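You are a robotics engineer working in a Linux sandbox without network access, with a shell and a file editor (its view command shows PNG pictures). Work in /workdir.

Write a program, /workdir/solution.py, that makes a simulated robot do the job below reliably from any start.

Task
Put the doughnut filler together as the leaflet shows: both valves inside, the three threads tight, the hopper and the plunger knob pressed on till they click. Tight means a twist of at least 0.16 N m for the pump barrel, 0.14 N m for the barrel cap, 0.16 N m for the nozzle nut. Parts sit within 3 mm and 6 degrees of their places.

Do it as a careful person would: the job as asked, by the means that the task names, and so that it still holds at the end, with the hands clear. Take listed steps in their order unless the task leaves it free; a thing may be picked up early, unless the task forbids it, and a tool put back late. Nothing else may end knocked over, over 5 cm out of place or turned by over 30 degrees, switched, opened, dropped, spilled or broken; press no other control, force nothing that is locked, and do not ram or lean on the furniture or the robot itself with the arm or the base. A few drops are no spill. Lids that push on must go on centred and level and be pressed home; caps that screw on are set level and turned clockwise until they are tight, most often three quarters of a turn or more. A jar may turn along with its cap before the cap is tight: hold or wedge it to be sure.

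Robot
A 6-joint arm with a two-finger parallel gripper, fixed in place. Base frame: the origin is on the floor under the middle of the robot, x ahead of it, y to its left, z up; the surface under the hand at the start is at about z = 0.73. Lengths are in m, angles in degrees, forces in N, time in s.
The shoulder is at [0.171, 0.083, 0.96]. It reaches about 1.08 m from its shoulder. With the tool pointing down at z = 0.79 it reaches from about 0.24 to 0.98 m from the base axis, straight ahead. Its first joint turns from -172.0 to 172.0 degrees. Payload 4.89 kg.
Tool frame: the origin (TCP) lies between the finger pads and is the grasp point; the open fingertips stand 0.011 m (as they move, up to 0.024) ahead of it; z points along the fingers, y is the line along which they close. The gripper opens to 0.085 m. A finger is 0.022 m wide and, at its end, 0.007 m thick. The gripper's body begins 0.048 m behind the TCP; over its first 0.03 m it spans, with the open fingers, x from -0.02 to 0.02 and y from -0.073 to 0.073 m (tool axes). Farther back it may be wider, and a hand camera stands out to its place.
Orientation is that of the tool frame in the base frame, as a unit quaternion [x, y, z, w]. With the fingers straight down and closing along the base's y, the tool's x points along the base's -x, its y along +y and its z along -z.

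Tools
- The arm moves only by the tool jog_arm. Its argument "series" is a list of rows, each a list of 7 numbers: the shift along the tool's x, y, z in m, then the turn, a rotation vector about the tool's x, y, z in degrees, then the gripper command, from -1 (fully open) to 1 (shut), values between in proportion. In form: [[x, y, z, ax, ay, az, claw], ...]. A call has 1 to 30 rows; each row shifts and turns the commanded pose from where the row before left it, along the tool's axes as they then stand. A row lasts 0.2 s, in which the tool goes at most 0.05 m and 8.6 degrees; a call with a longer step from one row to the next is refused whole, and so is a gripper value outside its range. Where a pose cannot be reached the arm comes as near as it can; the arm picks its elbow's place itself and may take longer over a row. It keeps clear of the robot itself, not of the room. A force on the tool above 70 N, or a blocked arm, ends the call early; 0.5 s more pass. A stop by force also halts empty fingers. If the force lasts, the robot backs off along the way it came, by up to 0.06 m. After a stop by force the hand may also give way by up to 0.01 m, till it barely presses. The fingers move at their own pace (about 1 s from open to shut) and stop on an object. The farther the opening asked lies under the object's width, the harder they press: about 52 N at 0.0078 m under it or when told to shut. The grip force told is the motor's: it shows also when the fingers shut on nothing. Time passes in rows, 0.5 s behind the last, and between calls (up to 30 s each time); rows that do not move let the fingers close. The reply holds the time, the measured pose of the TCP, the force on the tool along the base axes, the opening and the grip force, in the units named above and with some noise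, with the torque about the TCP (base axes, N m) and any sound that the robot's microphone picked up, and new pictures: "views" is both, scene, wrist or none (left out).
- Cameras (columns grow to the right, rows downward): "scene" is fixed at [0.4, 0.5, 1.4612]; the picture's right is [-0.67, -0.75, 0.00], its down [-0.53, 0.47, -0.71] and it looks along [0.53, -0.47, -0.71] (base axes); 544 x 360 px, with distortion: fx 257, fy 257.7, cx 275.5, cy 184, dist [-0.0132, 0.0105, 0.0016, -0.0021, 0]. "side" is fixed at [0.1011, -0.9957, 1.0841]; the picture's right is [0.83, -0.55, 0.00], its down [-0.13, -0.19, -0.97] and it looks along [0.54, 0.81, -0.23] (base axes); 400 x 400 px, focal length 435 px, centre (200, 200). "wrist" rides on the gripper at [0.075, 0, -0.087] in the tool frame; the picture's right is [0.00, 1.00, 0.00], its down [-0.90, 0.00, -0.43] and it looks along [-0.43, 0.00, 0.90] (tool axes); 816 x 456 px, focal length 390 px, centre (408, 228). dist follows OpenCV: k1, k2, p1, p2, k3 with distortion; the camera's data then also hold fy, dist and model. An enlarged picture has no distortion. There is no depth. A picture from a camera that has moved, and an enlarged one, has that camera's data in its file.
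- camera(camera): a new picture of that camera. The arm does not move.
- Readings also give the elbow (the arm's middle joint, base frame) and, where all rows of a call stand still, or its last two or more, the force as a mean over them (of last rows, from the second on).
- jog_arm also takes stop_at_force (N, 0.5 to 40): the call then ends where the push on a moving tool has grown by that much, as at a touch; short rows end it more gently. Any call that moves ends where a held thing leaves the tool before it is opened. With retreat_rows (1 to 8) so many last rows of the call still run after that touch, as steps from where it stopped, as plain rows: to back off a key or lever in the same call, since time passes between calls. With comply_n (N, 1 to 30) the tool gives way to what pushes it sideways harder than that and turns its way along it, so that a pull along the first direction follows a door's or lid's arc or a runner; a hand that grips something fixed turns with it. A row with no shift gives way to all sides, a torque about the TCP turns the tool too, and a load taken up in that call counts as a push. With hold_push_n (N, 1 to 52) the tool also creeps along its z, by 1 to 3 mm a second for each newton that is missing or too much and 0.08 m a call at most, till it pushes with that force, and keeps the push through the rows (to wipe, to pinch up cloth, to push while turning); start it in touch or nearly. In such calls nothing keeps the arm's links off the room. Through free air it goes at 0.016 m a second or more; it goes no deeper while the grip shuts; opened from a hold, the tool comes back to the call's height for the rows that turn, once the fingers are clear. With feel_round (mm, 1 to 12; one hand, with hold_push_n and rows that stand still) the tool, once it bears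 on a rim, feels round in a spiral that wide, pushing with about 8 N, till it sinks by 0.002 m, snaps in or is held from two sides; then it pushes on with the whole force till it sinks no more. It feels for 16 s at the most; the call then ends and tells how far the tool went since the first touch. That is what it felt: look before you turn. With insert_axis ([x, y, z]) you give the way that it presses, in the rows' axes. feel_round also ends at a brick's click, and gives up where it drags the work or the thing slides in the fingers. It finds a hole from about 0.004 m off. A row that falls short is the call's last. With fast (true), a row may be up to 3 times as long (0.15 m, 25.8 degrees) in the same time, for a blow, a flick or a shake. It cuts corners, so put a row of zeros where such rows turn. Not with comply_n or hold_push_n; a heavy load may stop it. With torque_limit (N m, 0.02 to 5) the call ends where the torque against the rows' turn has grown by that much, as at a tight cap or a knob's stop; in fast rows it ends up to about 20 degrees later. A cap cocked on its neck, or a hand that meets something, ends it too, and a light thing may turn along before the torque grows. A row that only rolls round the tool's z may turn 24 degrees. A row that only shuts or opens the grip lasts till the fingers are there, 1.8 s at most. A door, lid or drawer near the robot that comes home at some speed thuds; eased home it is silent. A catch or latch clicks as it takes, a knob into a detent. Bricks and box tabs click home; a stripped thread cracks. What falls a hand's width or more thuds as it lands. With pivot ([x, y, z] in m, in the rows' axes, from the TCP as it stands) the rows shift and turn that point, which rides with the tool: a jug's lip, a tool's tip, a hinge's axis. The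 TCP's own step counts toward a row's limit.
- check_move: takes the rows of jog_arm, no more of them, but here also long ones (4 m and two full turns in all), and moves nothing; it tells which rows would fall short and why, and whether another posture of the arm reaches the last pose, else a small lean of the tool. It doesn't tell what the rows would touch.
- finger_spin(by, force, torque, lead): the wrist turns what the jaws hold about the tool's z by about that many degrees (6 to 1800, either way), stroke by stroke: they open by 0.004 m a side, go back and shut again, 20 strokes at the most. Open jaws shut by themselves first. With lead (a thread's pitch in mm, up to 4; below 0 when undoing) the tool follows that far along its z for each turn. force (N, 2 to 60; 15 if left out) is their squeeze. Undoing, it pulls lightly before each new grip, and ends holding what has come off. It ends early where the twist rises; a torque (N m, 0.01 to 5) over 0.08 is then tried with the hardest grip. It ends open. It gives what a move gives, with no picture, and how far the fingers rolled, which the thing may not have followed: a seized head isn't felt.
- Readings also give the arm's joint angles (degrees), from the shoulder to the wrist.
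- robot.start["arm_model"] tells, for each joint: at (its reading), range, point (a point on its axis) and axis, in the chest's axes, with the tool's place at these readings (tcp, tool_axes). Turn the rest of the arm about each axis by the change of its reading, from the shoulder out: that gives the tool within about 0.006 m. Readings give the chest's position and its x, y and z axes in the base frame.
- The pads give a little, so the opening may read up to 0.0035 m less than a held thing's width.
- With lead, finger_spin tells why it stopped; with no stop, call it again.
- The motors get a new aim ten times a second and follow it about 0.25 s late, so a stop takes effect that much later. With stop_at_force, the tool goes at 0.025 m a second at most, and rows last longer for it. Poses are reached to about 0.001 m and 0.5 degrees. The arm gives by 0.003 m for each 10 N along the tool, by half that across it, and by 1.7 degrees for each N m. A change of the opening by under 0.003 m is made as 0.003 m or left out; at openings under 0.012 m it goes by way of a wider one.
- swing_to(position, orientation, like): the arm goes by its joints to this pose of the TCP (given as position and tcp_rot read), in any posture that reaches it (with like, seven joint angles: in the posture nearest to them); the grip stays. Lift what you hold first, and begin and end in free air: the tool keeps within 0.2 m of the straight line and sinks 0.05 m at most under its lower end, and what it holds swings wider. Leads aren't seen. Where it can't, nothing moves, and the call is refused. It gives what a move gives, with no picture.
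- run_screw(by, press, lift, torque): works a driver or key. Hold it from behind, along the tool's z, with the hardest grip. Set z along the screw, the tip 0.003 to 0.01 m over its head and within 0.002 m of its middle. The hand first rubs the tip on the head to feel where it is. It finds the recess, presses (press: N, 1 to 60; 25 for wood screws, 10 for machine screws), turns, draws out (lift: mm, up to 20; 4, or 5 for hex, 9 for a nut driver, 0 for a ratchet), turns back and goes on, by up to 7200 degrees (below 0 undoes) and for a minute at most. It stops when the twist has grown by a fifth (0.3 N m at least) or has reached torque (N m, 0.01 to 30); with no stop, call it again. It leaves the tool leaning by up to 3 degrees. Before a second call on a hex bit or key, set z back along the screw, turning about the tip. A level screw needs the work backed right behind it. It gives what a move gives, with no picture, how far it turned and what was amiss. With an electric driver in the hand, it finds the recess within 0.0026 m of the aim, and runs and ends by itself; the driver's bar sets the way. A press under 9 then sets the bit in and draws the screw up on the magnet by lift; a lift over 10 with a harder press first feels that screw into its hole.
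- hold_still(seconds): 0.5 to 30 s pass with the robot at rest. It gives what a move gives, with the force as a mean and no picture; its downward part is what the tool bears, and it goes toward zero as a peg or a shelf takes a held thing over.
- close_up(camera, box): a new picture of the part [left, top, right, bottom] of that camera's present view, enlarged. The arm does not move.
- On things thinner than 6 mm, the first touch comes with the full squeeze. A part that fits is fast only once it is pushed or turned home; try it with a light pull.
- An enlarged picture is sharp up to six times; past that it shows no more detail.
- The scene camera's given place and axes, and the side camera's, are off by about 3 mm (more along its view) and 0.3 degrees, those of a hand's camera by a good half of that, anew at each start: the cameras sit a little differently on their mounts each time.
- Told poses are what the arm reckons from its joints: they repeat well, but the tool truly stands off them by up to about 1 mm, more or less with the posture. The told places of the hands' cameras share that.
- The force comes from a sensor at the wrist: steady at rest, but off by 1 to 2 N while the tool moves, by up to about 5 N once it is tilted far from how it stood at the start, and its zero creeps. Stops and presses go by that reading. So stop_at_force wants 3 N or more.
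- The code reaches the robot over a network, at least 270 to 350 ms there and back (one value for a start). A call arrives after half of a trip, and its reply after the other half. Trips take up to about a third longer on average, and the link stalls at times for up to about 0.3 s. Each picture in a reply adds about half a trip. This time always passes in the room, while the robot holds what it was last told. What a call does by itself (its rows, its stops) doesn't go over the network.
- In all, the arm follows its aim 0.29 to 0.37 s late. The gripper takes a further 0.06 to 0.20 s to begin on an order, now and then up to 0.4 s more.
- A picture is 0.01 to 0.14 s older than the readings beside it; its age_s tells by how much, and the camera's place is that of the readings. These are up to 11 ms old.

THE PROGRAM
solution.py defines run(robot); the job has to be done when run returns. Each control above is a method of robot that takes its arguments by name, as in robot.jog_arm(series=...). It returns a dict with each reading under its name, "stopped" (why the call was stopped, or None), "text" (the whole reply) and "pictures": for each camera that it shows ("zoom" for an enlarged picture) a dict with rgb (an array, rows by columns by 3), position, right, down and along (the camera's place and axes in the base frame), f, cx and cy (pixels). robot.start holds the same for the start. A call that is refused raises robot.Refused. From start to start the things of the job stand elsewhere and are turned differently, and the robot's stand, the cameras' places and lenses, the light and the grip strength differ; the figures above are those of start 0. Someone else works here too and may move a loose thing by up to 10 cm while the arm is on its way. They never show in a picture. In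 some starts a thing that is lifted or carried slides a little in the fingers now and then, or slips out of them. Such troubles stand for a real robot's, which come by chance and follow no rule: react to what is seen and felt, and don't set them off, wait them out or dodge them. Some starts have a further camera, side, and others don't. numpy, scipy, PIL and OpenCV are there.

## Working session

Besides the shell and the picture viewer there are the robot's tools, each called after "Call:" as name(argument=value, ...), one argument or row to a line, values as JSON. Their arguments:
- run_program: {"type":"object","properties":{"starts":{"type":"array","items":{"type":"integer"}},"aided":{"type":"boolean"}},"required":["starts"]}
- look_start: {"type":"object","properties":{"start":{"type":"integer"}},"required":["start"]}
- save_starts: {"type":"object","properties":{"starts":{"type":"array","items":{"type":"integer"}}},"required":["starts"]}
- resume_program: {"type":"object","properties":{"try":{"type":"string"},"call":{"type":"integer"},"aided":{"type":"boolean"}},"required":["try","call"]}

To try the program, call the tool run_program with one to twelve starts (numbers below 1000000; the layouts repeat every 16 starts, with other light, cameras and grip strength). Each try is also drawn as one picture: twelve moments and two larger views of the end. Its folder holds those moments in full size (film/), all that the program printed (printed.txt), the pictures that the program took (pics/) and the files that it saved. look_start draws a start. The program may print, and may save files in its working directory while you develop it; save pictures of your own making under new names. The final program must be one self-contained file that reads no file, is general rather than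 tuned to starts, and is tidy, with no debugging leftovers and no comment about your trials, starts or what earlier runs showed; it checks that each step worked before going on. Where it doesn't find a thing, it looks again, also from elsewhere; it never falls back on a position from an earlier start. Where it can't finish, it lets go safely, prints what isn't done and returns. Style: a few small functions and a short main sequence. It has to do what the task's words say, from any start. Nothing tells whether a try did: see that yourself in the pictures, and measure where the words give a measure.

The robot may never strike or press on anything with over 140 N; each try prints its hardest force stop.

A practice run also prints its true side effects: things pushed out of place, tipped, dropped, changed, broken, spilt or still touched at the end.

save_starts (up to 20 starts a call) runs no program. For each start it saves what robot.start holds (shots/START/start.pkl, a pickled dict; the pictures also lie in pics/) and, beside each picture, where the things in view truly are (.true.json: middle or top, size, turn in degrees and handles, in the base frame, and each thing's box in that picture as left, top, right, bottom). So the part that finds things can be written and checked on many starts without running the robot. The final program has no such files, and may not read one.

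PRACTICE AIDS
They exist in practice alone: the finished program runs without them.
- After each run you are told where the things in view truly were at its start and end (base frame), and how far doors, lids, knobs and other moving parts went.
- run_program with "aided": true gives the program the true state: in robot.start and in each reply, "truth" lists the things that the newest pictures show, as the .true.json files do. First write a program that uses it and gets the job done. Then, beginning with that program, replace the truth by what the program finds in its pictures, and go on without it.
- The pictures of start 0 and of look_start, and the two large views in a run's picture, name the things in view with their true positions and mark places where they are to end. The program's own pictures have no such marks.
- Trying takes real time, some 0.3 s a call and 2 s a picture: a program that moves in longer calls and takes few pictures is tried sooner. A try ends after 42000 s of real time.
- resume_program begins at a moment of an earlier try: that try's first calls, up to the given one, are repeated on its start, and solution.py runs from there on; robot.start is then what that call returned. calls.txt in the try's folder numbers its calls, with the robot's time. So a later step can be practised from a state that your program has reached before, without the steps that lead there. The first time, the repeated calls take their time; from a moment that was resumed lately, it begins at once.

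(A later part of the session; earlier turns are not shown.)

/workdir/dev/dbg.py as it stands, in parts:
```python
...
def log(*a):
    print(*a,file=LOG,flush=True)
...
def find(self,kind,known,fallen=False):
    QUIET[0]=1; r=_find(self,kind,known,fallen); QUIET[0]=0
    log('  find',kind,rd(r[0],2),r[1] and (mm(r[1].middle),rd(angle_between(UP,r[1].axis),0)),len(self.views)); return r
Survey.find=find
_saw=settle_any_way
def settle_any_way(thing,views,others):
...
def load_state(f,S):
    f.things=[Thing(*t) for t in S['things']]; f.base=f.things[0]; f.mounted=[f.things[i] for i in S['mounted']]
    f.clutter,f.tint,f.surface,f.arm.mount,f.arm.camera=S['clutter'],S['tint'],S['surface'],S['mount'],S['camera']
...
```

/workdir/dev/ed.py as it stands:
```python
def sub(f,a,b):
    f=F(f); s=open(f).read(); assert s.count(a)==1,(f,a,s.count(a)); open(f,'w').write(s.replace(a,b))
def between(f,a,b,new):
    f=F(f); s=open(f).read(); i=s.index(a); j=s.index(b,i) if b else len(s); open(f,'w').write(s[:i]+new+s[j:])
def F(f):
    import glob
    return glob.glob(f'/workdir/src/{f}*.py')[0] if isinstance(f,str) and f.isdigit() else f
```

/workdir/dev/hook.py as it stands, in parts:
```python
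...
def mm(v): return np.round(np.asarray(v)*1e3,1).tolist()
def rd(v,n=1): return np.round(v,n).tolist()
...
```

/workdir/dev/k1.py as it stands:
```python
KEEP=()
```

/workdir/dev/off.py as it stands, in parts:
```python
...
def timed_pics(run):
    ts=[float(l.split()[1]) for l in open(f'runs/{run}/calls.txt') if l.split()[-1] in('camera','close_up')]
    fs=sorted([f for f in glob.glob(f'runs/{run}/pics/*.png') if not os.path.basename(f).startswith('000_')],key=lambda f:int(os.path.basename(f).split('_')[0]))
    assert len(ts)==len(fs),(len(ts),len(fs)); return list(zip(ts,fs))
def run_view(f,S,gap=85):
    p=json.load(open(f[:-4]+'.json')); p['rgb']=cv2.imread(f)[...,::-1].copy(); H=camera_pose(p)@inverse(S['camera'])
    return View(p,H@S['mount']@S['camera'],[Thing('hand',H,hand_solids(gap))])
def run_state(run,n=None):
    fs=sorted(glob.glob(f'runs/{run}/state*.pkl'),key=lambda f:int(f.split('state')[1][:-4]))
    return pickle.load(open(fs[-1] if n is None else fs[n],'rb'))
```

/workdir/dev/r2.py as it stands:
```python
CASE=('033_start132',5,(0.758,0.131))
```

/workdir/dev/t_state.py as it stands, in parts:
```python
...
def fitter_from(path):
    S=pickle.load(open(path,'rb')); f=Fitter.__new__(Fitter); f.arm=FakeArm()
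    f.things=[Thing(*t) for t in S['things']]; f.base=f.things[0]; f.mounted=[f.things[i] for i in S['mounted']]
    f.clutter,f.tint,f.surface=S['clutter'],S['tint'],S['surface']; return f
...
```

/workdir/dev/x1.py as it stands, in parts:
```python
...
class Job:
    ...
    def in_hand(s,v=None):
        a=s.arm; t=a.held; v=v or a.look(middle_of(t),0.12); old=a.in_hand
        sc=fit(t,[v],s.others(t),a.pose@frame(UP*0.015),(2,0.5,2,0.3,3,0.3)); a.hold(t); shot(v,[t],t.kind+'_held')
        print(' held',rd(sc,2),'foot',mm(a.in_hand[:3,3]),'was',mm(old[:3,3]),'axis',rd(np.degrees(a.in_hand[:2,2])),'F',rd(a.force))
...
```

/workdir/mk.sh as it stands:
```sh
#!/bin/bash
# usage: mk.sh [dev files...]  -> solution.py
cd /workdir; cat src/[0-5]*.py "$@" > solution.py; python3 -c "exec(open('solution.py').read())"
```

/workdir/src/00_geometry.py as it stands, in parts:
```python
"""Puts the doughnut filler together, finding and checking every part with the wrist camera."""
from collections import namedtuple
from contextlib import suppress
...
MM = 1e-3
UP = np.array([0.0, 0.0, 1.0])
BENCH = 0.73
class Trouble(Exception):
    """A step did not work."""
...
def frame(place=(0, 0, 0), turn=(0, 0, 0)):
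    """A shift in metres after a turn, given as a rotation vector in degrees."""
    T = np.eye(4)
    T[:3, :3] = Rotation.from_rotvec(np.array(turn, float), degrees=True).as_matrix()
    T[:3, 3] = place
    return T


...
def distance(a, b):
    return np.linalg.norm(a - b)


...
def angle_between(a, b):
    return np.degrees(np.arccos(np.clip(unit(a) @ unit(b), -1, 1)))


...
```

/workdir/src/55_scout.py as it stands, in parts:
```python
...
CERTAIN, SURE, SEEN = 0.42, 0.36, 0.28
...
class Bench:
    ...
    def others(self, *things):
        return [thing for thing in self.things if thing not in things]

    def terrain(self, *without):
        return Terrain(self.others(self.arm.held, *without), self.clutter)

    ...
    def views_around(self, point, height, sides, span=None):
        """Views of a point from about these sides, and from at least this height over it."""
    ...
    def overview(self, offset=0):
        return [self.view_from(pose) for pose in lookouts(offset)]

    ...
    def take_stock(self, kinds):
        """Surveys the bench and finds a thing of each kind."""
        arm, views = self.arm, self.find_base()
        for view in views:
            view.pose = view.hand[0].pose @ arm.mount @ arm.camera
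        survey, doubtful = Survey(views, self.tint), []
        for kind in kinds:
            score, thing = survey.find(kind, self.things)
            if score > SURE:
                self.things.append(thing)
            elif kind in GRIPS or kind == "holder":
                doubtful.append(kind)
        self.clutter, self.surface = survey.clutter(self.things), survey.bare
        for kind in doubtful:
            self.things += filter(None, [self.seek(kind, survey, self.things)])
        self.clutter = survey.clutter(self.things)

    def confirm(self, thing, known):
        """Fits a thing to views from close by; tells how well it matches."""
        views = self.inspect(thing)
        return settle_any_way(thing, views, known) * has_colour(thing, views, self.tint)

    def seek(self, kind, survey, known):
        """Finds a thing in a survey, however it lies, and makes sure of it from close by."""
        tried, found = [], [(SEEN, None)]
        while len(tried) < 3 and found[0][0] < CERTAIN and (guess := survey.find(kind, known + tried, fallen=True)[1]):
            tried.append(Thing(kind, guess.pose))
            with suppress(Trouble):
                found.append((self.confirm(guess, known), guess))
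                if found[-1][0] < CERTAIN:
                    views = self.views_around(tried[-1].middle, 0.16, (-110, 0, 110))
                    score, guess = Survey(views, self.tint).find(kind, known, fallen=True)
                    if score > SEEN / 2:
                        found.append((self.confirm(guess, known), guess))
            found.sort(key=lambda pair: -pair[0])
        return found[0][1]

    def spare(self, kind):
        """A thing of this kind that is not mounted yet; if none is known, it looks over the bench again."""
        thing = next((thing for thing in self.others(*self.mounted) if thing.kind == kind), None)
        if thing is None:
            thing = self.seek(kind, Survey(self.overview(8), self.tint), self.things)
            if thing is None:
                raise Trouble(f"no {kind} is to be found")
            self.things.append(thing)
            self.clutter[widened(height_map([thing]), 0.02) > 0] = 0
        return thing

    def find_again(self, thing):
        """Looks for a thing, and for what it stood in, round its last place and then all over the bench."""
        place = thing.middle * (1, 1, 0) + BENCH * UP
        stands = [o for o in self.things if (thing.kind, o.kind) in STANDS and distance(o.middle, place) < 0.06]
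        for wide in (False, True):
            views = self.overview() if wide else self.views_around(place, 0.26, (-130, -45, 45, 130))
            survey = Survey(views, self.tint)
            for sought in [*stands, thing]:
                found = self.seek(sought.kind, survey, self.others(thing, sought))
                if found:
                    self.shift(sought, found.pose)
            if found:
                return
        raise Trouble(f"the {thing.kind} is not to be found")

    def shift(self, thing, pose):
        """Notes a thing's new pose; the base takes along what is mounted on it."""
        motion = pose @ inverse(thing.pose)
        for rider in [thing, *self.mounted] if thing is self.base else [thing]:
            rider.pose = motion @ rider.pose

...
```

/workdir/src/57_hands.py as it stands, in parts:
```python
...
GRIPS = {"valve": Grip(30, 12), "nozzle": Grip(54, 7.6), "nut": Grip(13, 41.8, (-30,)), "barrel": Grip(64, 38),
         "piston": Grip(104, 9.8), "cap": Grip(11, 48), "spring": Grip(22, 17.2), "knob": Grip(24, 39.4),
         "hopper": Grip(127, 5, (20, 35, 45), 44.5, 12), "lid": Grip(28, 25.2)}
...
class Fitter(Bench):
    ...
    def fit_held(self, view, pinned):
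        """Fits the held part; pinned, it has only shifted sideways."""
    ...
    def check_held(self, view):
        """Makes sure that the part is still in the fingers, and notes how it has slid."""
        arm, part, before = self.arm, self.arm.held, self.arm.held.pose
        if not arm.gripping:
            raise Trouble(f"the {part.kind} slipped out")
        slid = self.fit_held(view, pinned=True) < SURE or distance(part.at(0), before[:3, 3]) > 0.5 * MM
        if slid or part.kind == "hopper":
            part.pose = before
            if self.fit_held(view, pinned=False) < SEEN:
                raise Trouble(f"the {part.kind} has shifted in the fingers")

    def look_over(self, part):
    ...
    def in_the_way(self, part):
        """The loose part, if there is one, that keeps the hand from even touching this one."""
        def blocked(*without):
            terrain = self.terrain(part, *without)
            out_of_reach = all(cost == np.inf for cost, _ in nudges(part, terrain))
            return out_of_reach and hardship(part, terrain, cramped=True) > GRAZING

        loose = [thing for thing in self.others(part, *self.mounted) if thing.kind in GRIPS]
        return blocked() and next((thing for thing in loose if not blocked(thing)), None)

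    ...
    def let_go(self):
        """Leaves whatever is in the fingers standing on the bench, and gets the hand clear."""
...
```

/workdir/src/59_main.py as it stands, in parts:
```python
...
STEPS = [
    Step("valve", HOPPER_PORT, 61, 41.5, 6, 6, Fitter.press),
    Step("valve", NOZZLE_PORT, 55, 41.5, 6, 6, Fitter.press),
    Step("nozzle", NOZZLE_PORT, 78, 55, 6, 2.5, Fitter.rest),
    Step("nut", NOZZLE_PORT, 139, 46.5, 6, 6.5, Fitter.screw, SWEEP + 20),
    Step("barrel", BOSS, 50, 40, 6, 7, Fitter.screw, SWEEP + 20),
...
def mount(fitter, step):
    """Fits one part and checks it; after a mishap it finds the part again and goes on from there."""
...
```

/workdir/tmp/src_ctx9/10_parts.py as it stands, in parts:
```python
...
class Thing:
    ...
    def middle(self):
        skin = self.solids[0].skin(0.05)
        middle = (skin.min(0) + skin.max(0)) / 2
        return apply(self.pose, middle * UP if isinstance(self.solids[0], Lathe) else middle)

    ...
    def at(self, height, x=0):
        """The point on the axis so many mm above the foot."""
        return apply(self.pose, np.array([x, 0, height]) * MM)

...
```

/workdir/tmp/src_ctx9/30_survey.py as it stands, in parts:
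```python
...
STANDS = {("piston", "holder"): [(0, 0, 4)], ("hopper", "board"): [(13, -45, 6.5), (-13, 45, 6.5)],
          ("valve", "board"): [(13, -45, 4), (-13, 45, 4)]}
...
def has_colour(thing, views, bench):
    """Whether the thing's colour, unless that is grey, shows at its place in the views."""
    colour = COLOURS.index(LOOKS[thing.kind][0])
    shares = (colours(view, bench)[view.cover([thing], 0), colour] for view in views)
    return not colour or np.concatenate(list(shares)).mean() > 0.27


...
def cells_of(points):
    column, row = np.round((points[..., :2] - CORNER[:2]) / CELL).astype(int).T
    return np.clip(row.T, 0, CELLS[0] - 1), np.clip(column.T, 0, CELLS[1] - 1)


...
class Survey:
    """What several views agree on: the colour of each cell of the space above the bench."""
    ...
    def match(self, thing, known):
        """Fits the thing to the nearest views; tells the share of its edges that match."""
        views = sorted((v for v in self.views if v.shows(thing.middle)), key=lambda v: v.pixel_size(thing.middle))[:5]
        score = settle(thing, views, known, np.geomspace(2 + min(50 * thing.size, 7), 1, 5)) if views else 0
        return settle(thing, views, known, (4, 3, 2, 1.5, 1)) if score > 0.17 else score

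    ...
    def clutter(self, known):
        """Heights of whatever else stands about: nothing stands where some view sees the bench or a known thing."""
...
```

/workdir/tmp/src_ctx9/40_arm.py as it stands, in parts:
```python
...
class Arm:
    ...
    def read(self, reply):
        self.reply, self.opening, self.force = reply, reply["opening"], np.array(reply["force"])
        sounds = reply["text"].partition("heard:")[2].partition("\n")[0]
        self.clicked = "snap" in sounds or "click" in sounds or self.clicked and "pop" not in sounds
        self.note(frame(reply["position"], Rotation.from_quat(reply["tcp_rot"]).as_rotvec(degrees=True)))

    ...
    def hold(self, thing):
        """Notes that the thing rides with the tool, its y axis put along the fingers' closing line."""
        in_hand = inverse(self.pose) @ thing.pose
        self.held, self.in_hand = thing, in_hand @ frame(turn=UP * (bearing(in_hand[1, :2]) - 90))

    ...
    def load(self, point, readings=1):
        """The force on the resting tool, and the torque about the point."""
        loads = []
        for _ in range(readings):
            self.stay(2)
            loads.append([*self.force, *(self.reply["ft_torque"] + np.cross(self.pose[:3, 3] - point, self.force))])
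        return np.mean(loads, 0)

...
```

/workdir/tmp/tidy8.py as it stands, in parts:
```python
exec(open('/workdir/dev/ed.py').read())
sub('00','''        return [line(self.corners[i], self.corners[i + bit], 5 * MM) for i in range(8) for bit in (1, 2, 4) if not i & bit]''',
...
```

```bash
cd /workdir; cat > tmp/e.py <<'EOF'
exec(open('/workdir/dev/ed.py').read())
import re
p='/workdir/src/55_scout.py'; s=open(p).read()
a=s.index('    def seek(self, kind, survey, known):'); b=s.index('    def spare(self, kind):')
s=s[:a]+'''    def seek(self, kind, survey, known):
        """Finds a thing in a survey, however it lies, and makes sure of it from close by; gives a score and it."""
        tried, found = [], [(0, None)]

        def rate(guess):
            if (score := self.confirm(guess, known)) > SEEN:
                found.append((score - 0.15 * (self.clutter[cells_of(guess.middle)] > 0), guess))
                found.sort(key=lambda pair: -pair[0])

        while len(tried) < 3 and found[0][0] < CERTAIN and (guess := survey.find(kind, known + tried, fallen=True)[1]):
            tried.append(Thing(kind, guess.pose))
            with suppress(Trouble):
                rate(guess)
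                if found[0][0] < CERTAIN:
                    views = self.views_around(tried[-1].middle, 0.16, (-110, 0, 110))
                    score, guess = Survey(views, self.tint).find(kind, known, fallen=True)
                    if score > SEEN / 2:
                        rate(guess)
        return found[0]

'''+s[b:]
a=s.index('    def find_again(self, thing):'); b=s.index('    def shift(self, thing, pose):')
s=s[:a]+'''    def find_again(self, thing):
        """Looks round a thing's last place, then all over, for it, for what it stood in and for parts knocked aside."""
        place, scores = thing.middle * (1, 1, 0) + BENCH * UP, Counter()
        stands = [o for o in self.things if (thing.kind, o.kind) in STANDS and distance(o.middle, place) < 0.06]
        for wide in (False, True):
            views = self.overview() if wide else self.views_around(place, 0.26, (-130, -45, 45, 130))
            survey = Survey(views, self.tint)
            seen = [o for o in self.loose(thing) if wide or distance(o.middle, place) < 0.25]
            gone = [o for o in seen if survey.match(Thing(o.kind, o.pose), self.others(o, thing)) < 0.2]
            lost = [*stands, thing, *gone]
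            for k, sought in enumerate(lost):
                score, found = self.seek(sought.kind, survey, self.others(*lost[k:]))
                if score > scores[sought]:
                    scores[sought] = score
                    self.shift(sought, found.pose)
            if scores[thing] > (0 if wide else CERTAIN):
                return
        raise Trouble(f"the {thing.kind} is not to be found")

'''+s[b:]
open(p,'w').write(s)
sub('55','''    def terrain(self, *without):''','''    def loose(self, *without):
        return [thing for thing in self.others(*self.mounted, *without) if thing.kind in GRIPS]

    def terrain(self, *without):''')
sub('55','filter(None, [self.seek(kind, survey, self.things)])','filter(None, [self.seek(kind, survey, self.things)[1]])')
sub('55','thing = next((thing for thing in self.others(*self.mounted) if thing.kind == kind), None)','thing = next((thing for thing in self.loose() if thing.kind == kind), None)')
sub('55','Survey(self.overview(8), self.tint), self.things)\n','Survey(self.overview(8), self.tint), self.things)[1]\n')
sub('57','''        loose = [thing for thing in self.others(part, *self.mounted) if thing.kind in GRIPS]
        return blocked() and next((thing for thing in loose if not blocked(thing)), None)''','''        return blocked() and next((thing for thing in self.loose(part) if not blocked(thing)), None)''')
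sub('00','from collections import namedtuple','from collections import Counter, namedtuple')
sub('30','np.concatenate(list(shares)).mean() > 0.27','np.concatenate([[0], *shares]).mean() > 0.27')
sub('57','''        slid = self.fit_held(view, pinned=True) < SURE or distance(part.at(0), before[:3, 3]) > 0.5 * MM
        if slid or part.kind == "hopper":
            part.pose = before
            if self.fit_held(view, pinned=False) < SEEN:
                raise Trouble(f"the {part.kind} has shifted in the fingers")
''','''        pinned = self.fit_held(view, pinned=True)
        pose, part.pose = part.pose, before
        free = self.fit_held(view, pinned=False)
        if pinned > max(SURE, free - 0.08) and distance(pose[:3, 3], before[:3, 3]) < 0.5 * MM and part.kind != "hopper":
            part.pose = pose
            arm.hold(part)
        elif free < SEEN:
            raise Trouble(f"the {part.kind} has shifted in the fingers")
''')
EOF
python tmp/e.py; awk 'length>120' src/*.py; cat > dev/t_lid.py <<'EOF'
exec(open('/workdir/dev/t_state.py').read().split("if __name__")[0])
run='042_start180'; S=run_state(run,10); f=fitter_from(f'runs/{run}/state10.pkl')
for t,p in timed_pics(run):
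    if 2110<t<2132 or 2380<t<2398:
        v=run_view(p,S,25); H=v.hand[0].pose; part=f.spare('lid'); f.arm.pose=H; f.arm.reply={'finger_force':50}; f.arm.opening=0.025
        part.pose=H@frame((-0.0008,-0.0006,0.0456),(0,180,0)); f.arm.hold(part)
        f.check_held(v); print(t,mm(f.arm.in_hand[:3,3]),rd(angle_between(part.axis,UP)))
EOF
python dev/t_lid.py
```

```text
        if pinned > max(SURE, free - 0.08) and distance(pose[:3, 3], before[:3, 3]) < 0.5 * MM and part.kind != "hopper":
2112.2 [-0.7, -0.5, 45.6] 0.3
2115.5 [-0.8, -0.5, 45.6] 0.3
2122.3 [-0.9, -0.4, 51.1] 0.2
2381.6 [-0.1, -0.5, 45.0] 0.6
2386.9 [-0.1, -0.5, 45.0] 1.1
```

```bash
cd /workdir; cat > tmp/e.py <<'EOF'
exec(open('/workdir/dev/ed.py').read())
sub('57','''        if pinned > max(SURE, free - 0.08) and distance(pose[:3, 3], before[:3, 3]) < 0.5 * MM and part.kind != "hopper":
''','''        steady = pinned > max(SURE, free - 0.08) and distance(pose[:3, 3], before[:3, 3]) < 0.5 * MM
        if steady and part.kind != "hopper":
''')
EOF
python tmp/e.py; awk 'length>120' src/*.py; python - <<'EOF'
exec(open('/workdir/dev/off.py').read())
run='042_start177'; S=run_state(run,3)
vs=[run_view(f,S) for t,f in timed_pics(run) if 612<t<634]
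print(np.mean([v.hand[0].pose[:3,3]+v.hand[0].pose[:3,2]*0.26 for v in vs],0))
EOF
cat > dev/r1.py <<'EOF'


# resume after a drop: the part's place is taken from the log, then it is looked for
def run(robot):
    s,n,xy,count=CASE
    S=pickle.load(open(f'/workdir/runs/{s}/state{n}.pkl','rb'))
    if 'pictures' not in robot.start or 'wrist' not in robot.start['pictures']:
        robot.start['pictures']=robot.camera(camera='wrist')['pictures']
    fitter=Fitter(robot); load_state(fitter,S)
    part=fitter.spare(STEPS[n].kind); part.pose=frame((*xy,BENCH))
    try:
        fitter.find_again(part)
        for step in STEPS[n:n+count]: mount(fitter, step)
    except (Trouble, robot.Refused) as trouble:
        fitter.let_go()
        print(f"Stopped: {trouble}.")
EOF
```

```text
[ 0.66305774 -0.15769164  0.73033597]
```

```bash
cd /workdir; echo "CASE=('042_start177',3,(0.663,-0.158),1)" > dev/r2.py; ./mk.sh dev/hook.py dev/dbg.py dev/k1.py dev/r1.py dev/r2.py
```

```text
(no output)
```

Call:
resume_program(
  try="042_start177",
  call=267,
)

```text
start 177: the program ran to its end; ended at 2659 s after 809 calls; force stops 0; side effects: none; picture: runs/043_start177/film.png
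truly, at the start (base frame, m): filler base middle [0.589, -0.117, 0.76], turned -6.0 degrees; valve middle [0.558, -0.23, 0.748], turned -6.0 degrees; valve middle [0.62, 0.262, 0.748], turned 168.0 degrees; piston middle [0.598, -0.506, 0.791], turned -80.0 degrees; return spring middle [0.382, -0.195, 0.745], turned 36.0 degrees; filling nozzle middle [0.479, -0.391, 0.772], turned 97.0 degrees; hopper lid middle [0.395, 0.131, 0.747], turned -122.0 degrees; pump barrel middle [0.491, -0.275, 0.749], turned -53.0 degrees; barrel cap middle [0.569, -0.368, 0.738], turned 145.0 degrees; plunger knob middle [0.627, -0.587, 0.744], turned -139.0 degrees; nozzle nut middle [0.501, -0.48, 0.738], turned -124.0 degrees; hopper middle [0.678, 0.148, 0.776], turned -160.0 degrees; piston holder middle [0.598, -0.506, 0.741], turned -80.0 degrees; order ticket middle [0.548, -0.618, 0.769], turned -90.0 degrees; ticket holder middle [0.548, -0.618, 0.742], turned -90.0 degrees
truly, at the end (base frame, m): filler base middle [0.589, -0.117, 0.76], turned -6.0 degrees; valve middle [0.514, -0.109, 0.789], turned -6.0 degrees; valve middle [0.673, -0.126, 0.789], turned -156.0 degrees; piston middle [0.598, -0.506, 0.791], turned -80.0 degrees; return spring middle [0.346, -0.177, 0.745], turned 39.0 degrees; filling nozzle middle [0.673, -0.126, 0.827], turned 137.0 degrees; hopper lid middle [0.395, 0.131, 0.747], turned -122.0 degrees; pump barrel middle [0.491, -0.275, 0.749], turned -53.0 degrees; barrel cap middle [0.569, -0.368, 0.738], turned 145.0 degrees; plunger knob middle [0.627, -0.587, 0.744], turned -139.0 degrees; nozzle nut middle [0.673, -0.126, 0.784], turned 100.0 degrees; hopper middle [0.678, 0.148, 0.776], turned -160.0 degrees; leaflet middle [0.855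, -0.236, 0.863], turned -85.0 degrees; draining board middle [0.617, 0.056, 0.739], turned -86.0 degrees; piston holder middle [0.598, -0.506, 0.741], turned -80.0 degrees
nut: the fingers missed the nut
nut: there is no room to take the nut
nut: the fingers met something on the way to the nut
```

```bash
cd /workdir; grep -v "base check\|nut check \|turn " runs/043_start177/log.txt | cut -c1-150 | head -90
```

```text
   fit#1 barrel match 0.4 moved [-0.1, 1.4, 0.9] 2.0 tilt 90.8 z 20.4
   fit#2 barrel match 0.43 moved [-0.1, -0.9, -0.9] 2.2 tilt 89.0 z 19.5
   fit#3 cap match 0.51 moved [-1.5, 0.7, 0.0] 0.0 tilt 0.0 z 0.0
   fit#4 cap match 0.51 moved [-0.0, -0.0, 0.0] 0.0 tilt 0.0 z 0.0
  find nut 0.29 ([367.3, -200.7, 751.5], 79.0) 4
   fit#5 nut confirm 0.26 at [367.6, -200.3, 751.7] moved 0.6 tilt 76.0 colour True
  find nut 0.24 ([368.0, -196.1, 749.4], 87.0) 3
   fit#6 nut confirm 0.36 at [368.6, -195.5, 750.4] moved 1.2 tilt 89.9 colour True
  find nut 0.24 ([398.8, -195.5, 750.8], 94.0) 4
   fit#7 nut confirm 0.21 at [401.0, -196.1, 750.9] moved 2.3 tilt 88.6 colour True
  find nut 0.25 ([367.5, -194.3, 748.7], 85.0) 3
   fit#8 nut confirm 0.37 at [368.5, -194.5, 750.9] moved 2.4 tilt 88.1 colour True
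  find nut 0.15 ([605.6, -108.8, 800.7], 90.0) 4
   fit#9 nut confirm 0.15 at [601.9, -109.9, 788.0] moved 13.3 tilt 0.0 colour True
  find nut 0.38 ([364.9, -207.0, 750.7], 74.0) 3
   fit#10 nut confirm 0.23 at [365.4, -206.3, 750.6] moved 0.9 tilt 85.9 colour True
   fit#11 hopper match 0.47 moved [0.3, 0.0, -0.2] 0.2 tilt 89.9 z 47.4
   fit#12 hopper match 0.47 moved [-0.0, -0.0, -0.0] 0.0 tilt 89.9 z 47.3
   fit#13 lid match 0.5 moved [0.2, 0.6, 0.0] 0.0 tilt 0.0 z 0.0
   fit#14 lid match 0.5 moved [-0.0, -0.0, 0.0] 0.0 tilt 0.0 z 0.0
   fit#15 barrel match 0.36 moved [-0.1, 0.3, 0.9] 1.2 tilt 90.1 z 20.4
   fit#16 barrel match 0.36 moved [-0.0, 0.1, 0.1] 0.1 tilt 90.3 z 20.5
   fit#17 cap match 0.44 moved [-0.7, 0.5, 0.0] 0.0 tilt 0.0 z 0.0
   fit#18 cap match 0.44 moved [0.0, 0.0, 0.0] 0.0 tilt 0.0 z 0.0
   fit#19 piston match 0.42 moved [-0.2, -0.1, 0.0] 0.0 tilt 0.0 z 4.0
   fit#20 piston match 0.42 moved [-0.0, -0.0, 0.0] 0.0 tilt 0.0 z 4.0
   fit#21 spring match 0.32 moved [-1.7, -1.2, 0.0] 0.0 tilt 0.0 z 0.0
   fit#22 spring match 0.31 moved [-0.2, 0.0, 0.0] 0.0 tilt 0.0 z 0.0
   fit#23 knob match 0.37 moved [-1.2, -1.9, 0.0] 0.0 tilt 0.0 z 0.0
   fit#24 knob match 0.37 moved [-0.0, -0.0, 0.0] 0.0 tilt 0.0 z 0.0
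  find nut 0.21 ([368.5, -196.2, 751.7], 88.0) 18
   fit#25 nut confirm 0.39 at [368.3, -195.5, 750.9] moved 1.1 tilt 89.7 colour True
  find nut 0.2 ([366.6, -196.2, 750.0], 95.0) 3
   fit#26 nut confirm 0.38 at [367.9, -195.5, 750.3] moved 1.5 tilt 89.7 colour True
  find nut 0.18 ([547.6, -581.2, 748.7], 98.0) 18
   fit#27 nut confirm 0.22 at [547.3, -582.9, 748.5] moved 1.7 tilt 98.0 colour True
  find nut 0.25 ([548.3, -585.2, 747.4], 92.0) 3
   fit#28 nut confirm 0.32 at [548.1, -586.3, 747.1] moved 1.2 tilt 90.2 colour True
  find nut 0.14 ([547.0, -649.9, 751.3], 91.0) 18
   fit#29 nut confirm 0.2 at [546.0, -650.1, 751.5] moved 1.0 tilt 86.5 colour True
  find nut 0.32 ([549.2, -586.5, 750.1], 81.0) 3
   fit#30 nut confirm 0.31 at [549.1, -586.8, 750.0] moved 0.3 tilt 73.1 colour True
   fit#31 nut confirm 0.38 at [368.8, -195.5, 750.2] moved 0.8 tilt 89.4 colour True
   fit#32 nut grasp 0.36 moved [0.1, 1.1, -0.2] 1.4 tilt 88.0 z 20.0
  !! grasp the fingers missed the nut
CHECK nut False -26.6 tilt 88.0 t1314 z122.4 F[0.3, 0.5, 0.6] w85.2/0
   fit#35 barrel match 0.43 moved [-0.9, 0.4, 0.7] 1.3 tilt 90.2 z 20.2
   fit#36 barrel match 0.43 moved [0.0, -0.0, -0.1] 0.0 tilt 90.2 z 20.2
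   fit#37 spring match 0.27 moved [-2.5, -3.5, -0.0] 0.0 tilt 0.0 z 0.0
   fit#38 spring match 0.31 moved [-0.9, -0.6, 0.0] 0.0 tilt 0.0 z 0.0
  find nut 0.31 ([363.8, -195.6, 751.9], 92.0) 4
   fit#39 nut confirm 0.35 at [364.0, -195.4, 750.5] moved 1.4 tilt 91.1 colour True
  find nut 0.27 ([362.3, -195.8, 749.2], 91.0) 3
   fit#40 nut confirm 0.37 at [363.1, -196.1, 748.6] moved 1.0 tilt 89.1 colour True
  find nut 0.31 ([560.1, -585.4, 751.1], 96.0) 4
   fit#41 nut confirm 0.19 at [560.8, -586.9, 750.9] moved 1.7 tilt 89.3 colour True
  find nut 0.2 ([549.0, -585.2, 749.8], 92.0) 3
   fit#42 nut confirm 0.27 at [547.7, -586.3, 749.0] moved 1.9 tilt 89.8 colour True
  find nut 0.25 ([539.8, -556.7, 750.4], 72.0) 4
   fit#43 nut confirm 0.09 at [539.3, -560.7, 750.5] moved 4.0 tilt 72.8 colour False
  find nut 0.27 ([667.8, -752.5, 750.7], 93.0) 3
   fit#44 nut confirm 0.05 at [667.7, -753.4, 750.9] moved 1.0 tilt 90.1 colour False
   fit#45 hopper match 0.46 moved [0.2, 0.1, -0.0] 0.3 tilt 89.8 z 47.5
   fit#46 hopper match 0.46 moved [-0.0, -0.0, 0.0] 0.0 tilt 89.8 z 47.5
   fit#47 lid match 0.48 moved [0.1, 0.8, 0.0] 0.0 tilt 0.0 z 0.0
   fit#48 lid match 0.48 moved [-0.0, 0.0, 0.0] 0.0 tilt 0.0 z 0.0
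   fit#49 barrel match 0.36 moved [-0.0, 0.1, 0.3] 0.2 tilt 89.0 z 19.8
   fit#50 barrel match 0.36 moved [-0.0, -0.0, 0.0] 0.0 tilt 89.0 z 19.9
   fit#51 cap match 0.45 moved [-1.1, 0.4, 0.0] 0.0 tilt 0.0 z 0.0
   fit#52 cap match 0.45 moved [-0.0, -0.0, 0.0] 0.0 tilt 0.0 z 0.0
   fit#53 piston match 0.44 moved [-0.0, 0.2, 0.0] 0.0 tilt 0.0 z 4.0
   fit#54 piston match 0.45 moved [-0.0, 0.0, 0.0] 0.0 tilt 0.0 z 4.0
   fit#55 spring match 0.23 moved [1.4, -1.6, 0.0] 0.0 tilt 0.0 z 0.0
   fit#56 spring match 0.24 moved [-0.1, -0.9, 0.0] 0.0 tilt 0.0 z 0.0
   fit#57 knob match 0.36 moved [-1.1, -1.8, 0.0] 0.0 tilt 0.0 z 0.0
   fit#58 knob match 0.36 moved [0.0, 0.0, 0.0] 0.0 tilt 0.0 z 0.0
  find nut 0.32 ([366.8, -196.9, 751.1], 90.0) 18
   fit#59 nut confirm 0.34 at [366.8, -197.0, 750.8] moved 0.3 tilt 89.4 colour True
  find nut 0.28 ([361.5, -196.6, 750.0], 86.0) 3
   fit#60 nut confirm 0.35 at [362.6, -196.2, 750.4] moved 1.3 tilt 89.5 colour True
  find nut 0.2 ([536.7, -594.4, 746.0], 94.0) 18
   fit#61 nut confirm 0.32 at [537.7, -598.3, 745.5] moved 4.0 tilt 98.9 colour True
  find nut 0.28 ([548.2, -587.0, 746.9], 97.0) 3
   fit#62 nut confirm 0.26 at [547.8, -586.5, 750.4] moved 3.6 tilt 88.4 colour True
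  find nut 0.25 ([557.5, -592.0, 749.3], 88.0) 18
   fit#63 nut confirm 0.36 at [558.7, -594.1, 750.9] moved 2.9 tilt 90.5 colour True
  find nut 0.21 ([559.3, -598.7, 750.2], 93.0) 3
   fit#64 nut confirm 0.43 at [560.4, -599.3, 750.6] moved 1.3 tilt 89.6 colour True
   fit#65 nut confirm 0.37 at [363.7, -195.8, 748.4] moved 0.7 tilt 88.5 colour True
    ~ t2001 z64.4 F[0.9, 0.1, 0.7] w0.0/41 stopped in row 8: F
```

```bash
cd /workdir; cat > tmp/e.py <<'EOF'
exec(open('/workdir/dev/ed.py').read())
p='/workdir/src/55_scout.py'; s=open(p).read()
a=s.index('    def seek(self, kind, survey, known):'); b=s.index('    def spare(self, kind):')
s=s[:a]+'''    def seek(self, kind, survey, known):
        """Finds a thing in a survey, however it lies, and makes sure of it from close by; gives a score and it."""
        tried, found = [], [(0, None)]

        def rate(guess, others):
            if (score := self.confirm(guess, others)) > SEEN:
                found.append((score - 0.15 * (self.clutter[cells_of(guess.middle)] > 0), guess))
                found.sort(key=lambda pair: -pair[0])

        while len(tried) < 3 and found[0][0] < CERTAIN and (guess := survey.find(kind, known + tried, fallen=True)[1]):
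            tried.append(Thing(kind, guess.pose))
            with suppress(Trouble):
                rate(guess, known)
                if found[0][0] < CERTAIN:
                    views = self.views_around(tried[-1].middle, 0.16, (-110, 0, 110))
                    unmoved = [thing for thing in known if thing not in self.next_to(tried[-1])]
                    score, guess = Survey(views, self.tint).find(kind, unmoved, fallen=True)
                    if score > SEEN / 2:
                        rate(guess, unmoved)
        return found[0]

'''+s[b:]
a=s.index('    def find_again(self, thing):'); b=s.index('    def shift(self, thing, pose):')
s=s[:a]+'''    def find_again(self, thing):
        """Looks round a thing's last place, then all over, for it, for what it stood in and for parts knocked aside."""
        place, scores = thing.middle * (1, 1, 0) + BENCH * UP, Counter()
        stands = [o for o in self.things if (thing.kind, o.kind) in STANDS and distance(o.middle, place) < 0.06]

        def update(sought, known):
            score, found = self.seek(sought.kind, survey, known)
            if score > scores[sought]:
                scores[sought] = score
                self.shift(sought, found.pose)

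        for wide in (False, True):
            views = self.overview() if wide else self.views_around(place, 0.26, (-130, -45, 45, 130))
            survey = Survey(views, self.tint)
            for sought in [*stands, thing]:
                update(sought, self.others(sought, thing))
            for part in self.loose(thing):
                seen, others = wide or distance(part.middle, place) < 0.25, self.others(part)
                if part in self.next_to(thing) or seen and survey.match(Thing(part.kind, part.pose), others) < 0.2:
                    update(part, others)
            if scores[thing] > (0 if wide else CERTAIN):
                return
        raise Trouble(f"the {thing.kind} is not to be found")

'''+s[b:]
open(p,'w').write(s)
sub('55','''    def terrain(self, *without):''','''    def next_to(self, thing):
        return [part for part in self.loose(thing) if distance(part.middle, thing.middle) < (part.size + thing.size) / 2]

    def terrain(self, *without):''')
sub('55','[part for part in self.loose(thing) if distance(part.middle, thing.middle) < (part.size + thing.size) / 2]','[part for part in self.loose(thing) if 2 * distance(part.middle, thing.middle) < part.size + thing.size]')
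EOF
python tmp/e.py; awk 'length>120' src/*.py; python - <<'EOF'
p='/workdir/dev/dbg.py'; s=open(p).read()
if 'Survey.match=' not in s:
    s=s.replace("_saw=settle_any_way","_match=Survey.match\ndef match(self,thing,known):\n    q=QUIET[0]; QUIET[0]=1; r=_match(self,thing,known); QUIET[0]=q\n    if not q and r<0.2: log('  gone',thing.kind,rd(r,2))\n    return r\nSurvey.match=match\n_saw=settle_any_way")
    open(p,'w').write(s)
EOF
./mk.sh dev/hook.py dev/dbg.py dev/k1.py dev/r1.py dev/r2.py
```

```text
(no output)
```

Call:
resume_program(
  try="042_start177",
  call=267,
)

```text
start 177: the program ran to its end; ended at 1375 s after 343 calls; force stops 0; side effects: none; picture: runs/044_start177/film.png
truly, at the start (base frame, m): filler base middle [0.589, -0.117, 0.76], turned -6.0 degrees; valve middle [0.558, -0.23, 0.748], turned -6.0 degrees; valve middle [0.62, 0.262, 0.748], turned 168.0 degrees; piston middle [0.598, -0.506, 0.791], turned -80.0 degrees; return spring middle [0.382, -0.195, 0.745], turned 36.0 degrees; filling nozzle middle [0.479, -0.391, 0.772], turned 97.0 degrees; hopper lid middle [0.395, 0.131, 0.747], turned -122.0 degrees; pump barrel middle [0.491, -0.275, 0.749], turned -53.0 degrees; barrel cap middle [0.569, -0.368, 0.738], turned 145.0 degrees; plunger knob middle [0.627, -0.587, 0.744], turned -139.0 degrees; nozzle nut middle [0.501, -0.48, 0.738], turned -124.0 degrees; hopper middle [0.678, 0.148, 0.776], turned -160.0 degrees; piston holder middle [0.598, -0.506, 0.741], turned -80.0 degrees; order ticket middle [0.548, -0.618, 0.769], turned -90.0 degrees; ticket holder middle [0.548, -0.618, 0.742], turned -90.0 degrees
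truly, at the end (base frame, m): filler base middle [0.589, -0.117, 0.76], turned -6.0 degrees; valve middle [0.514, -0.109, 0.789], turned -6.0 degrees; piston middle [0.598, -0.506, 0.791], turned -80.0 degrees; return spring middle [0.36, -0.179, 0.745], turned 45.0 degrees; filling nozzle middle [0.673, -0.125, 0.827], turned 137.0 degrees; hopper lid middle [0.395, 0.131, 0.747], turned -122.0 degrees; pump barrel middle [0.491, -0.275, 0.749], turned -53.0 degrees; barrel cap middle [0.569, -0.368, 0.738], turned 145.0 degrees; plunger knob middle [0.627, -0.587, 0.744], turned -139.0 degrees; nozzle nut middle [0.673, -0.126, 0.784], turned 77.0 degrees; hopper middle [0.678, 0.148, 0.776], turned -160.0 degrees; leaflet middle [0.855, -0.236, 0.863], turned -85.0 degrees; draining board middle [0.617, 0.056, 0.739], turned -86.0 degrees; piston holder middle [0.598, -0.506, 0.741], turned -80.0 degrees
```

```bash
cd /workdir; grep -v "base check\|nut check \|turn " runs/044_start177/log.txt | cut -c1-130 | head -34; ./mk.sh dev/hook.py dev/dbg.py dev/k1.py
```

```text
  find nut 0.28 ([360.7, -199.1, 751.1], 78.0) 4
   fit#1 nut confirm 0.28 at [363.8, -199.4, 751.0] moved 3.1 tilt 77.2 colour True
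  find nut 0.58 ([382.9, -197.6, 750.3], 90.0) 3
   fit#2 nut confirm 0.64 at [382.7, -197.3, 749.4] moved 0.9 tilt 90.4 colour True
  find spring 0.29 ([709.9, 4.7, 755.4], 93.0) 4
   fit#3 spring confirm 0.27 at [709.4, 6.7, 755.4] moved 2.1 tilt 92.5 colour True
  find spring 0.37 ([698.2, -73.7, 748.3], 91.0) 3
   fit#4 spring confirm 0.16 at [698.1, -72.3, 748.2] moved 1.4 tilt 89.4 colour True
  find spring 0.24 ([686.6, -177.4, 745.3], 90.0) 4
   fit#5 spring confirm 0.2 at [685.8, -173.0, 748.6] moved 5.6 tilt 89.8 colour True
  find spring 0.35 ([663.3, -27.1, 738.2], 88.0) 3
   fit#6 spring confirm 0.07 at [663.3, -26.0, 745.0] moved 6.9 tilt 0.0 colour True
  find spring 0.19 ([561.6, -2.5, 755.7], 94.0) 4
   fit#7 spring confirm 0.17 at [561.7, -1.5, 755.8] moved 1.0 tilt 97.7 colour True
  find spring 0.36 ([694.4, -190.5, 738.5], 90.0) 3
   fit#8 spring confirm 0.09 at [692.7, -189.6, 738.5] moved 2.0 tilt 91.2 colour True
   fit#9 nut confirm 0.66 at [382.8, -197.6, 749.2] moved 0.3 tilt 90.2 colour True
   fit#10 nut grasp 0.69 moved [0.1, 0.9, 0.3] 0.8 tilt 89.4 z 19.6
   fit#11 nut grasp 0.69 moved [-0.3, -0.4, 0.0] 0.0 tilt 89.4 z 19.7
 grasp nut t985 z29.8 F[-1.5, -1.0, 0.4] w40.4/54 inhand [8.2, -0.0, 25.0] lean 49.0
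   fit#12 nut check_held 0.73 moved [0.1, -0.0, 0.0] 0.0 tilt 89.4 z 49.5
   fit#13 nut check_held 0.73 moved [0.1, -0.0, 0.1] 0.4 tilt 89.7 z 49.7
   fit#14 nut check_held 0.29 moved [0.4, 1.0, 0.0] 0.0 tilt 0.3 z 24.2
   fit#15 nut check_held 0.74 moved [-1.1, 1.9, -2.6] 1.7 tilt 2.0 z 21.6
    ~ t1022 z26.7 F[0.8, 2.0, 2.4] w40.4/54 stopped in row 7: F
 lower gap -0.5 off [0.8, 0.3] tilt 0.0 t1022 z26.7 F[0.8, 2.0, 2.4] w40.4/54
   fit#16 nut confirm 0.72 at [432.0, -376.6, 738.0] moved 1.4 tilt 0.0 colour True
   fit#17 nut grasp 0.81 moved [-0.4, -0.1, 0.0] 0.0 tilt 0.0 z -0.0
   fit#18 nut grasp 0.78 moved [0.4, -0.3, 0.0] 0.0 tilt 0.1 z 0.1
 grasp nut t1061 z28.0 F[-0.8, -0.7, -0.6] w40.4/54 inhand [-7.5, -0.1, 27.9] lean 30.0
   fit#19 nut check_held 0.79 moved [-0.0, 0.1, 0.0] 0.0 tilt 0.1 z 29.7
   fit#20 nut check_held 0.84 moved [0.0, 0.0, 1.0] 0.3 tilt 0.3 z 30.7
   fit#21 nut check_held 0.78 moved [0.0, -0.0, 0.0] 0.0 tilt 0.2 z 157.1
   fit#22 nut check_held 0.81 moved [-0.0, -0.0, 1.1] 0.4 tilt 0.5 z 158.2
```

```bash
cd /workdir; cat > tmp/e.py <<'EOF'
exec(open('/workdir/dev/ed.py').read())
p='/workdir/src/55_scout.py'; s=open(p).read()
a=s.index('    def find_again(self, thing):'); b=s.index('    def shift(self, thing, pose):')
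s=s[:a]+'''    def survey_round(self, thing):
        place = thing.middle * (1, 1, 0) + BENCH * UP
        return Survey(self.views_around(place, 0.26, (-130, -45, 45, 130)), self.tint)

    def find_again(self, thing):
        """Looks round a thing's last place, then all over, for it, for what it stood in and for parts knocked aside."""
        near = lambda things, reach: [other for other in things if distance(other.middle[:2], place) < reach]
        place, scores = thing.middle[:2], Counter()
        stands = near([other for other in self.things if (thing.kind, other.kind) in STANDS], 0.06)

        def update(sought, survey, known):
            score, found = self.seek(sought.kind, survey, known)
            if score > scores[sought]:
                scores[sought] = score
                self.shift(sought, found.pose)

        for wide in (False, True):
            with suppress(Trouble):
                survey = Survey(self.overview(), self.tint) if wide else self.survey_round(thing)
                for sought in [*stands, thing]:
                    update(sought, survey, self.others(sought, thing))
                for part in self.loose(thing):
                    seen, others = wide or near([part], 0.25), self.others(part)
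                    if part in self.next_to(thing) or seen and survey.match(Thing(part.kind, part.pose), others) < 0.2:
                        update(part, self.survey_round(part), others)
            if scores[thing] > (0 if wide else CERTAIN):
                return
        raise Trouble(f"the {thing.kind} is not to be found")

'''+s[b:]
open(p,'w').write(s)
sub('55','''        near = lambda things, reach: [other for other in things if distance(other.middle[:2], place) < reach]
        place, scores = thing.middle[:2], Counter()
        stands = near([other for other in self.things if (thing.kind, other.kind) in STANDS], 0.06)
''','''        away, scores = {other: distance(other.middle[:2], thing.middle[:2]) for other in self.things}, Counter()
        stands = [other for other in self.things if (thing.kind, other.kind) in STANDS and away[other] < 0.06]
''')
sub('55','wide or near([part], 0.25)','wide or away[part] < 0.25')
EOF
python tmp/e.py; awk 'length>120' src/*.py; echo "CASE=('042_start177',3,(0.663,-0.158),1)" > dev/r2.py; ./mk.sh dev/hook.py dev/dbg.py dev/k1.py dev/r1.py dev/r2.py
```

```text
(no output)
```

Call:
resume_program(
  try="042_start177",
  call=267,
)

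```text
start 177: the program ran to its end; ended at 1464 s after 422 calls; force stops 0; side effects: none; picture: runs/045_start177/film.png
truly, at the start (base frame, m): filler base middle [0.589, -0.117, 0.76], turned -6.0 degrees; valve middle [0.558, -0.23, 0.748], turned -6.0 degrees; valve middle [0.62, 0.262, 0.748], turned 168.0 degrees; piston middle [0.598, -0.506, 0.791], turned -80.0 degrees; return spring middle [0.382, -0.195, 0.745], turned 36.0 degrees; filling nozzle middle [0.479, -0.391, 0.772], turned 97.0 degrees; hopper lid middle [0.395, 0.131, 0.747], turned -122.0 degrees; pump barrel middle [0.491, -0.275, 0.749], turned -53.0 degrees; barrel cap middle [0.569, -0.368, 0.738], turned 145.0 degrees; plunger knob middle [0.627, -0.587, 0.744], turned -139.0 degrees; nozzle nut middle [0.501, -0.48, 0.738], turned -124.0 degrees; hopper middle [0.678, 0.148, 0.776], turned -160.0 degrees; piston holder middle [0.598, -0.506, 0.741], turned -80.0 degrees; order ticket middle [0.548, -0.618, 0.769], turned -90.0 degrees; ticket holder middle [0.548, -0.618, 0.742], turned -90.0 degrees
truly, at the end (base frame, m): filler base middle [0.589, -0.117, 0.76], turned -6.0 degrees; valve middle [0.514, -0.109, 0.789], turned -6.0 degrees; piston middle [0.598, -0.506, 0.791], turned -80.0 degrees; return spring middle [0.354, -0.193, 0.745], turned 41.0 degrees; filling nozzle middle [0.672, -0.126, 0.827], turned 137.0 degrees; hopper lid middle [0.395, 0.131, 0.747], turned -122.0 degrees; pump barrel middle [0.491, -0.275, 0.749], turned -53.0 degrees; barrel cap middle [0.569, -0.368, 0.738], turned 145.0 degrees; plunger knob middle [0.627, -0.587, 0.744], turned -139.0 degrees; nozzle nut middle [0.673, -0.126, 0.784], turned 72.0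 degrees; hopper middle [0.678, 0.148, 0.776], turned -160.0 degrees; draining board middle [0.617, 0.056, 0.739], turned -86.0 degrees; leaflet middle [0.855, -0.236, 0.863], turned -85.0 degrees; piston holder middle [0.598, -0.506, 0.741], turned -80.0 degrees
nut: the nut is not where it was
```

```bash
cd /workdir; grep -v "base check\|nut check \|turn " runs/045_start177/log.txt | cut -c1-130 | head -24;  ./mk.sh dev/hook.py dev/dbg.py dev/k1.py; cp -r src tmp/src_ctx9b
```

```text
  find nut 0.34 ([366.9, -194.4, 749.7], 80.0) 4
   fit#1 nut confirm 0.35 at [368.5, -194.6, 750.4] moved 1.7 tilt 91.4 colour True
  find nut 0.57 ([382.8, -197.5, 750.2], 90.0) 3
   fit#2 nut confirm 0.63 at [382.8, -197.4, 748.9] moved 1.3 tilt 90.4 colour True
  find spring 0.59 ([353.9, -191.5, 745.0], 0.0) 4
   fit#3 spring confirm 0.55 at [353.9, -192.1, 745.0] moved 0.5 tilt 0.0 colour True
   fit#4 nut confirm 0.62 at [382.7, -197.5, 748.8] moved 0.2 tilt 90.4 colour True
    ~ t799 z25.1 F[0.0, 0.3, 0.8] w0.0/42 stopped in row 14: F
 dragged nut [399.5, -172.7, 748.8] t801 z89.5 F[0.1, 0.3, 0.0] w0.0/41
   fit#5 nut confirm 0.18 at [399.6, -173.3, 748.5] moved 0.7 tilt 85.6 colour True
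  !! fetch the nut is not where it was
CHECK nut False -28.7 tilt 85.6 t836 z122.8 F[0.2, -0.5, 0.7] w84.8/0
  find nut 0.57 ([390.9, -183.9, 752.0], 91.0) 4
   fit#8 nut confirm 0.66 at [390.9, -184.3, 749.7] moved 2.3 tilt 90.2 colour True
   fit#9 nut confirm 0.68 at [390.9, -184.3, 749.2] moved 0.5 tilt 90.2 colour True
 dragged nut [402.7, -156.7, 749.2] t932 z89.6 F[0.1, 0.0, 0.8] w0.0/43
   fit#10 nut confirm 0.68 at [403.5, -154.2, 749.4] moved 2.6 tilt 89.9 colour True
   fit#11 nut grasp 0.69 moved [0.0, 0.7, 0.2] 0.4 tilt 89.5 z 19.5
   fit#12 nut grasp 0.7 moved [0.1, -0.3, 0.0] 0.0 tilt 89.5 z 19.9
 grasp nut t972 z31.7 F[-1.4, -0.4, 1.0] w40.4/53 inhand [10.3, -0.2, 23.7] lean 39.0
   fit#13 nut check_held 0.72 moved [0.1, 0.0, 0.0] 0.0 tilt 89.4 z 49.9
   fit#14 nut check_held 0.73 moved [-0.1, 0.1, 0.9] 0.4 tilt 89.9 z 50.9
   fit#15 nut check_held 0.68 moved [-0.0, 0.0, 0.0] 0.0 tilt 89.7 z 45.2
   fit#16 nut check_held 0.7 moved [-0.1, -0.0, 1.0] 0.5 tilt 90.2 z 46.2
```

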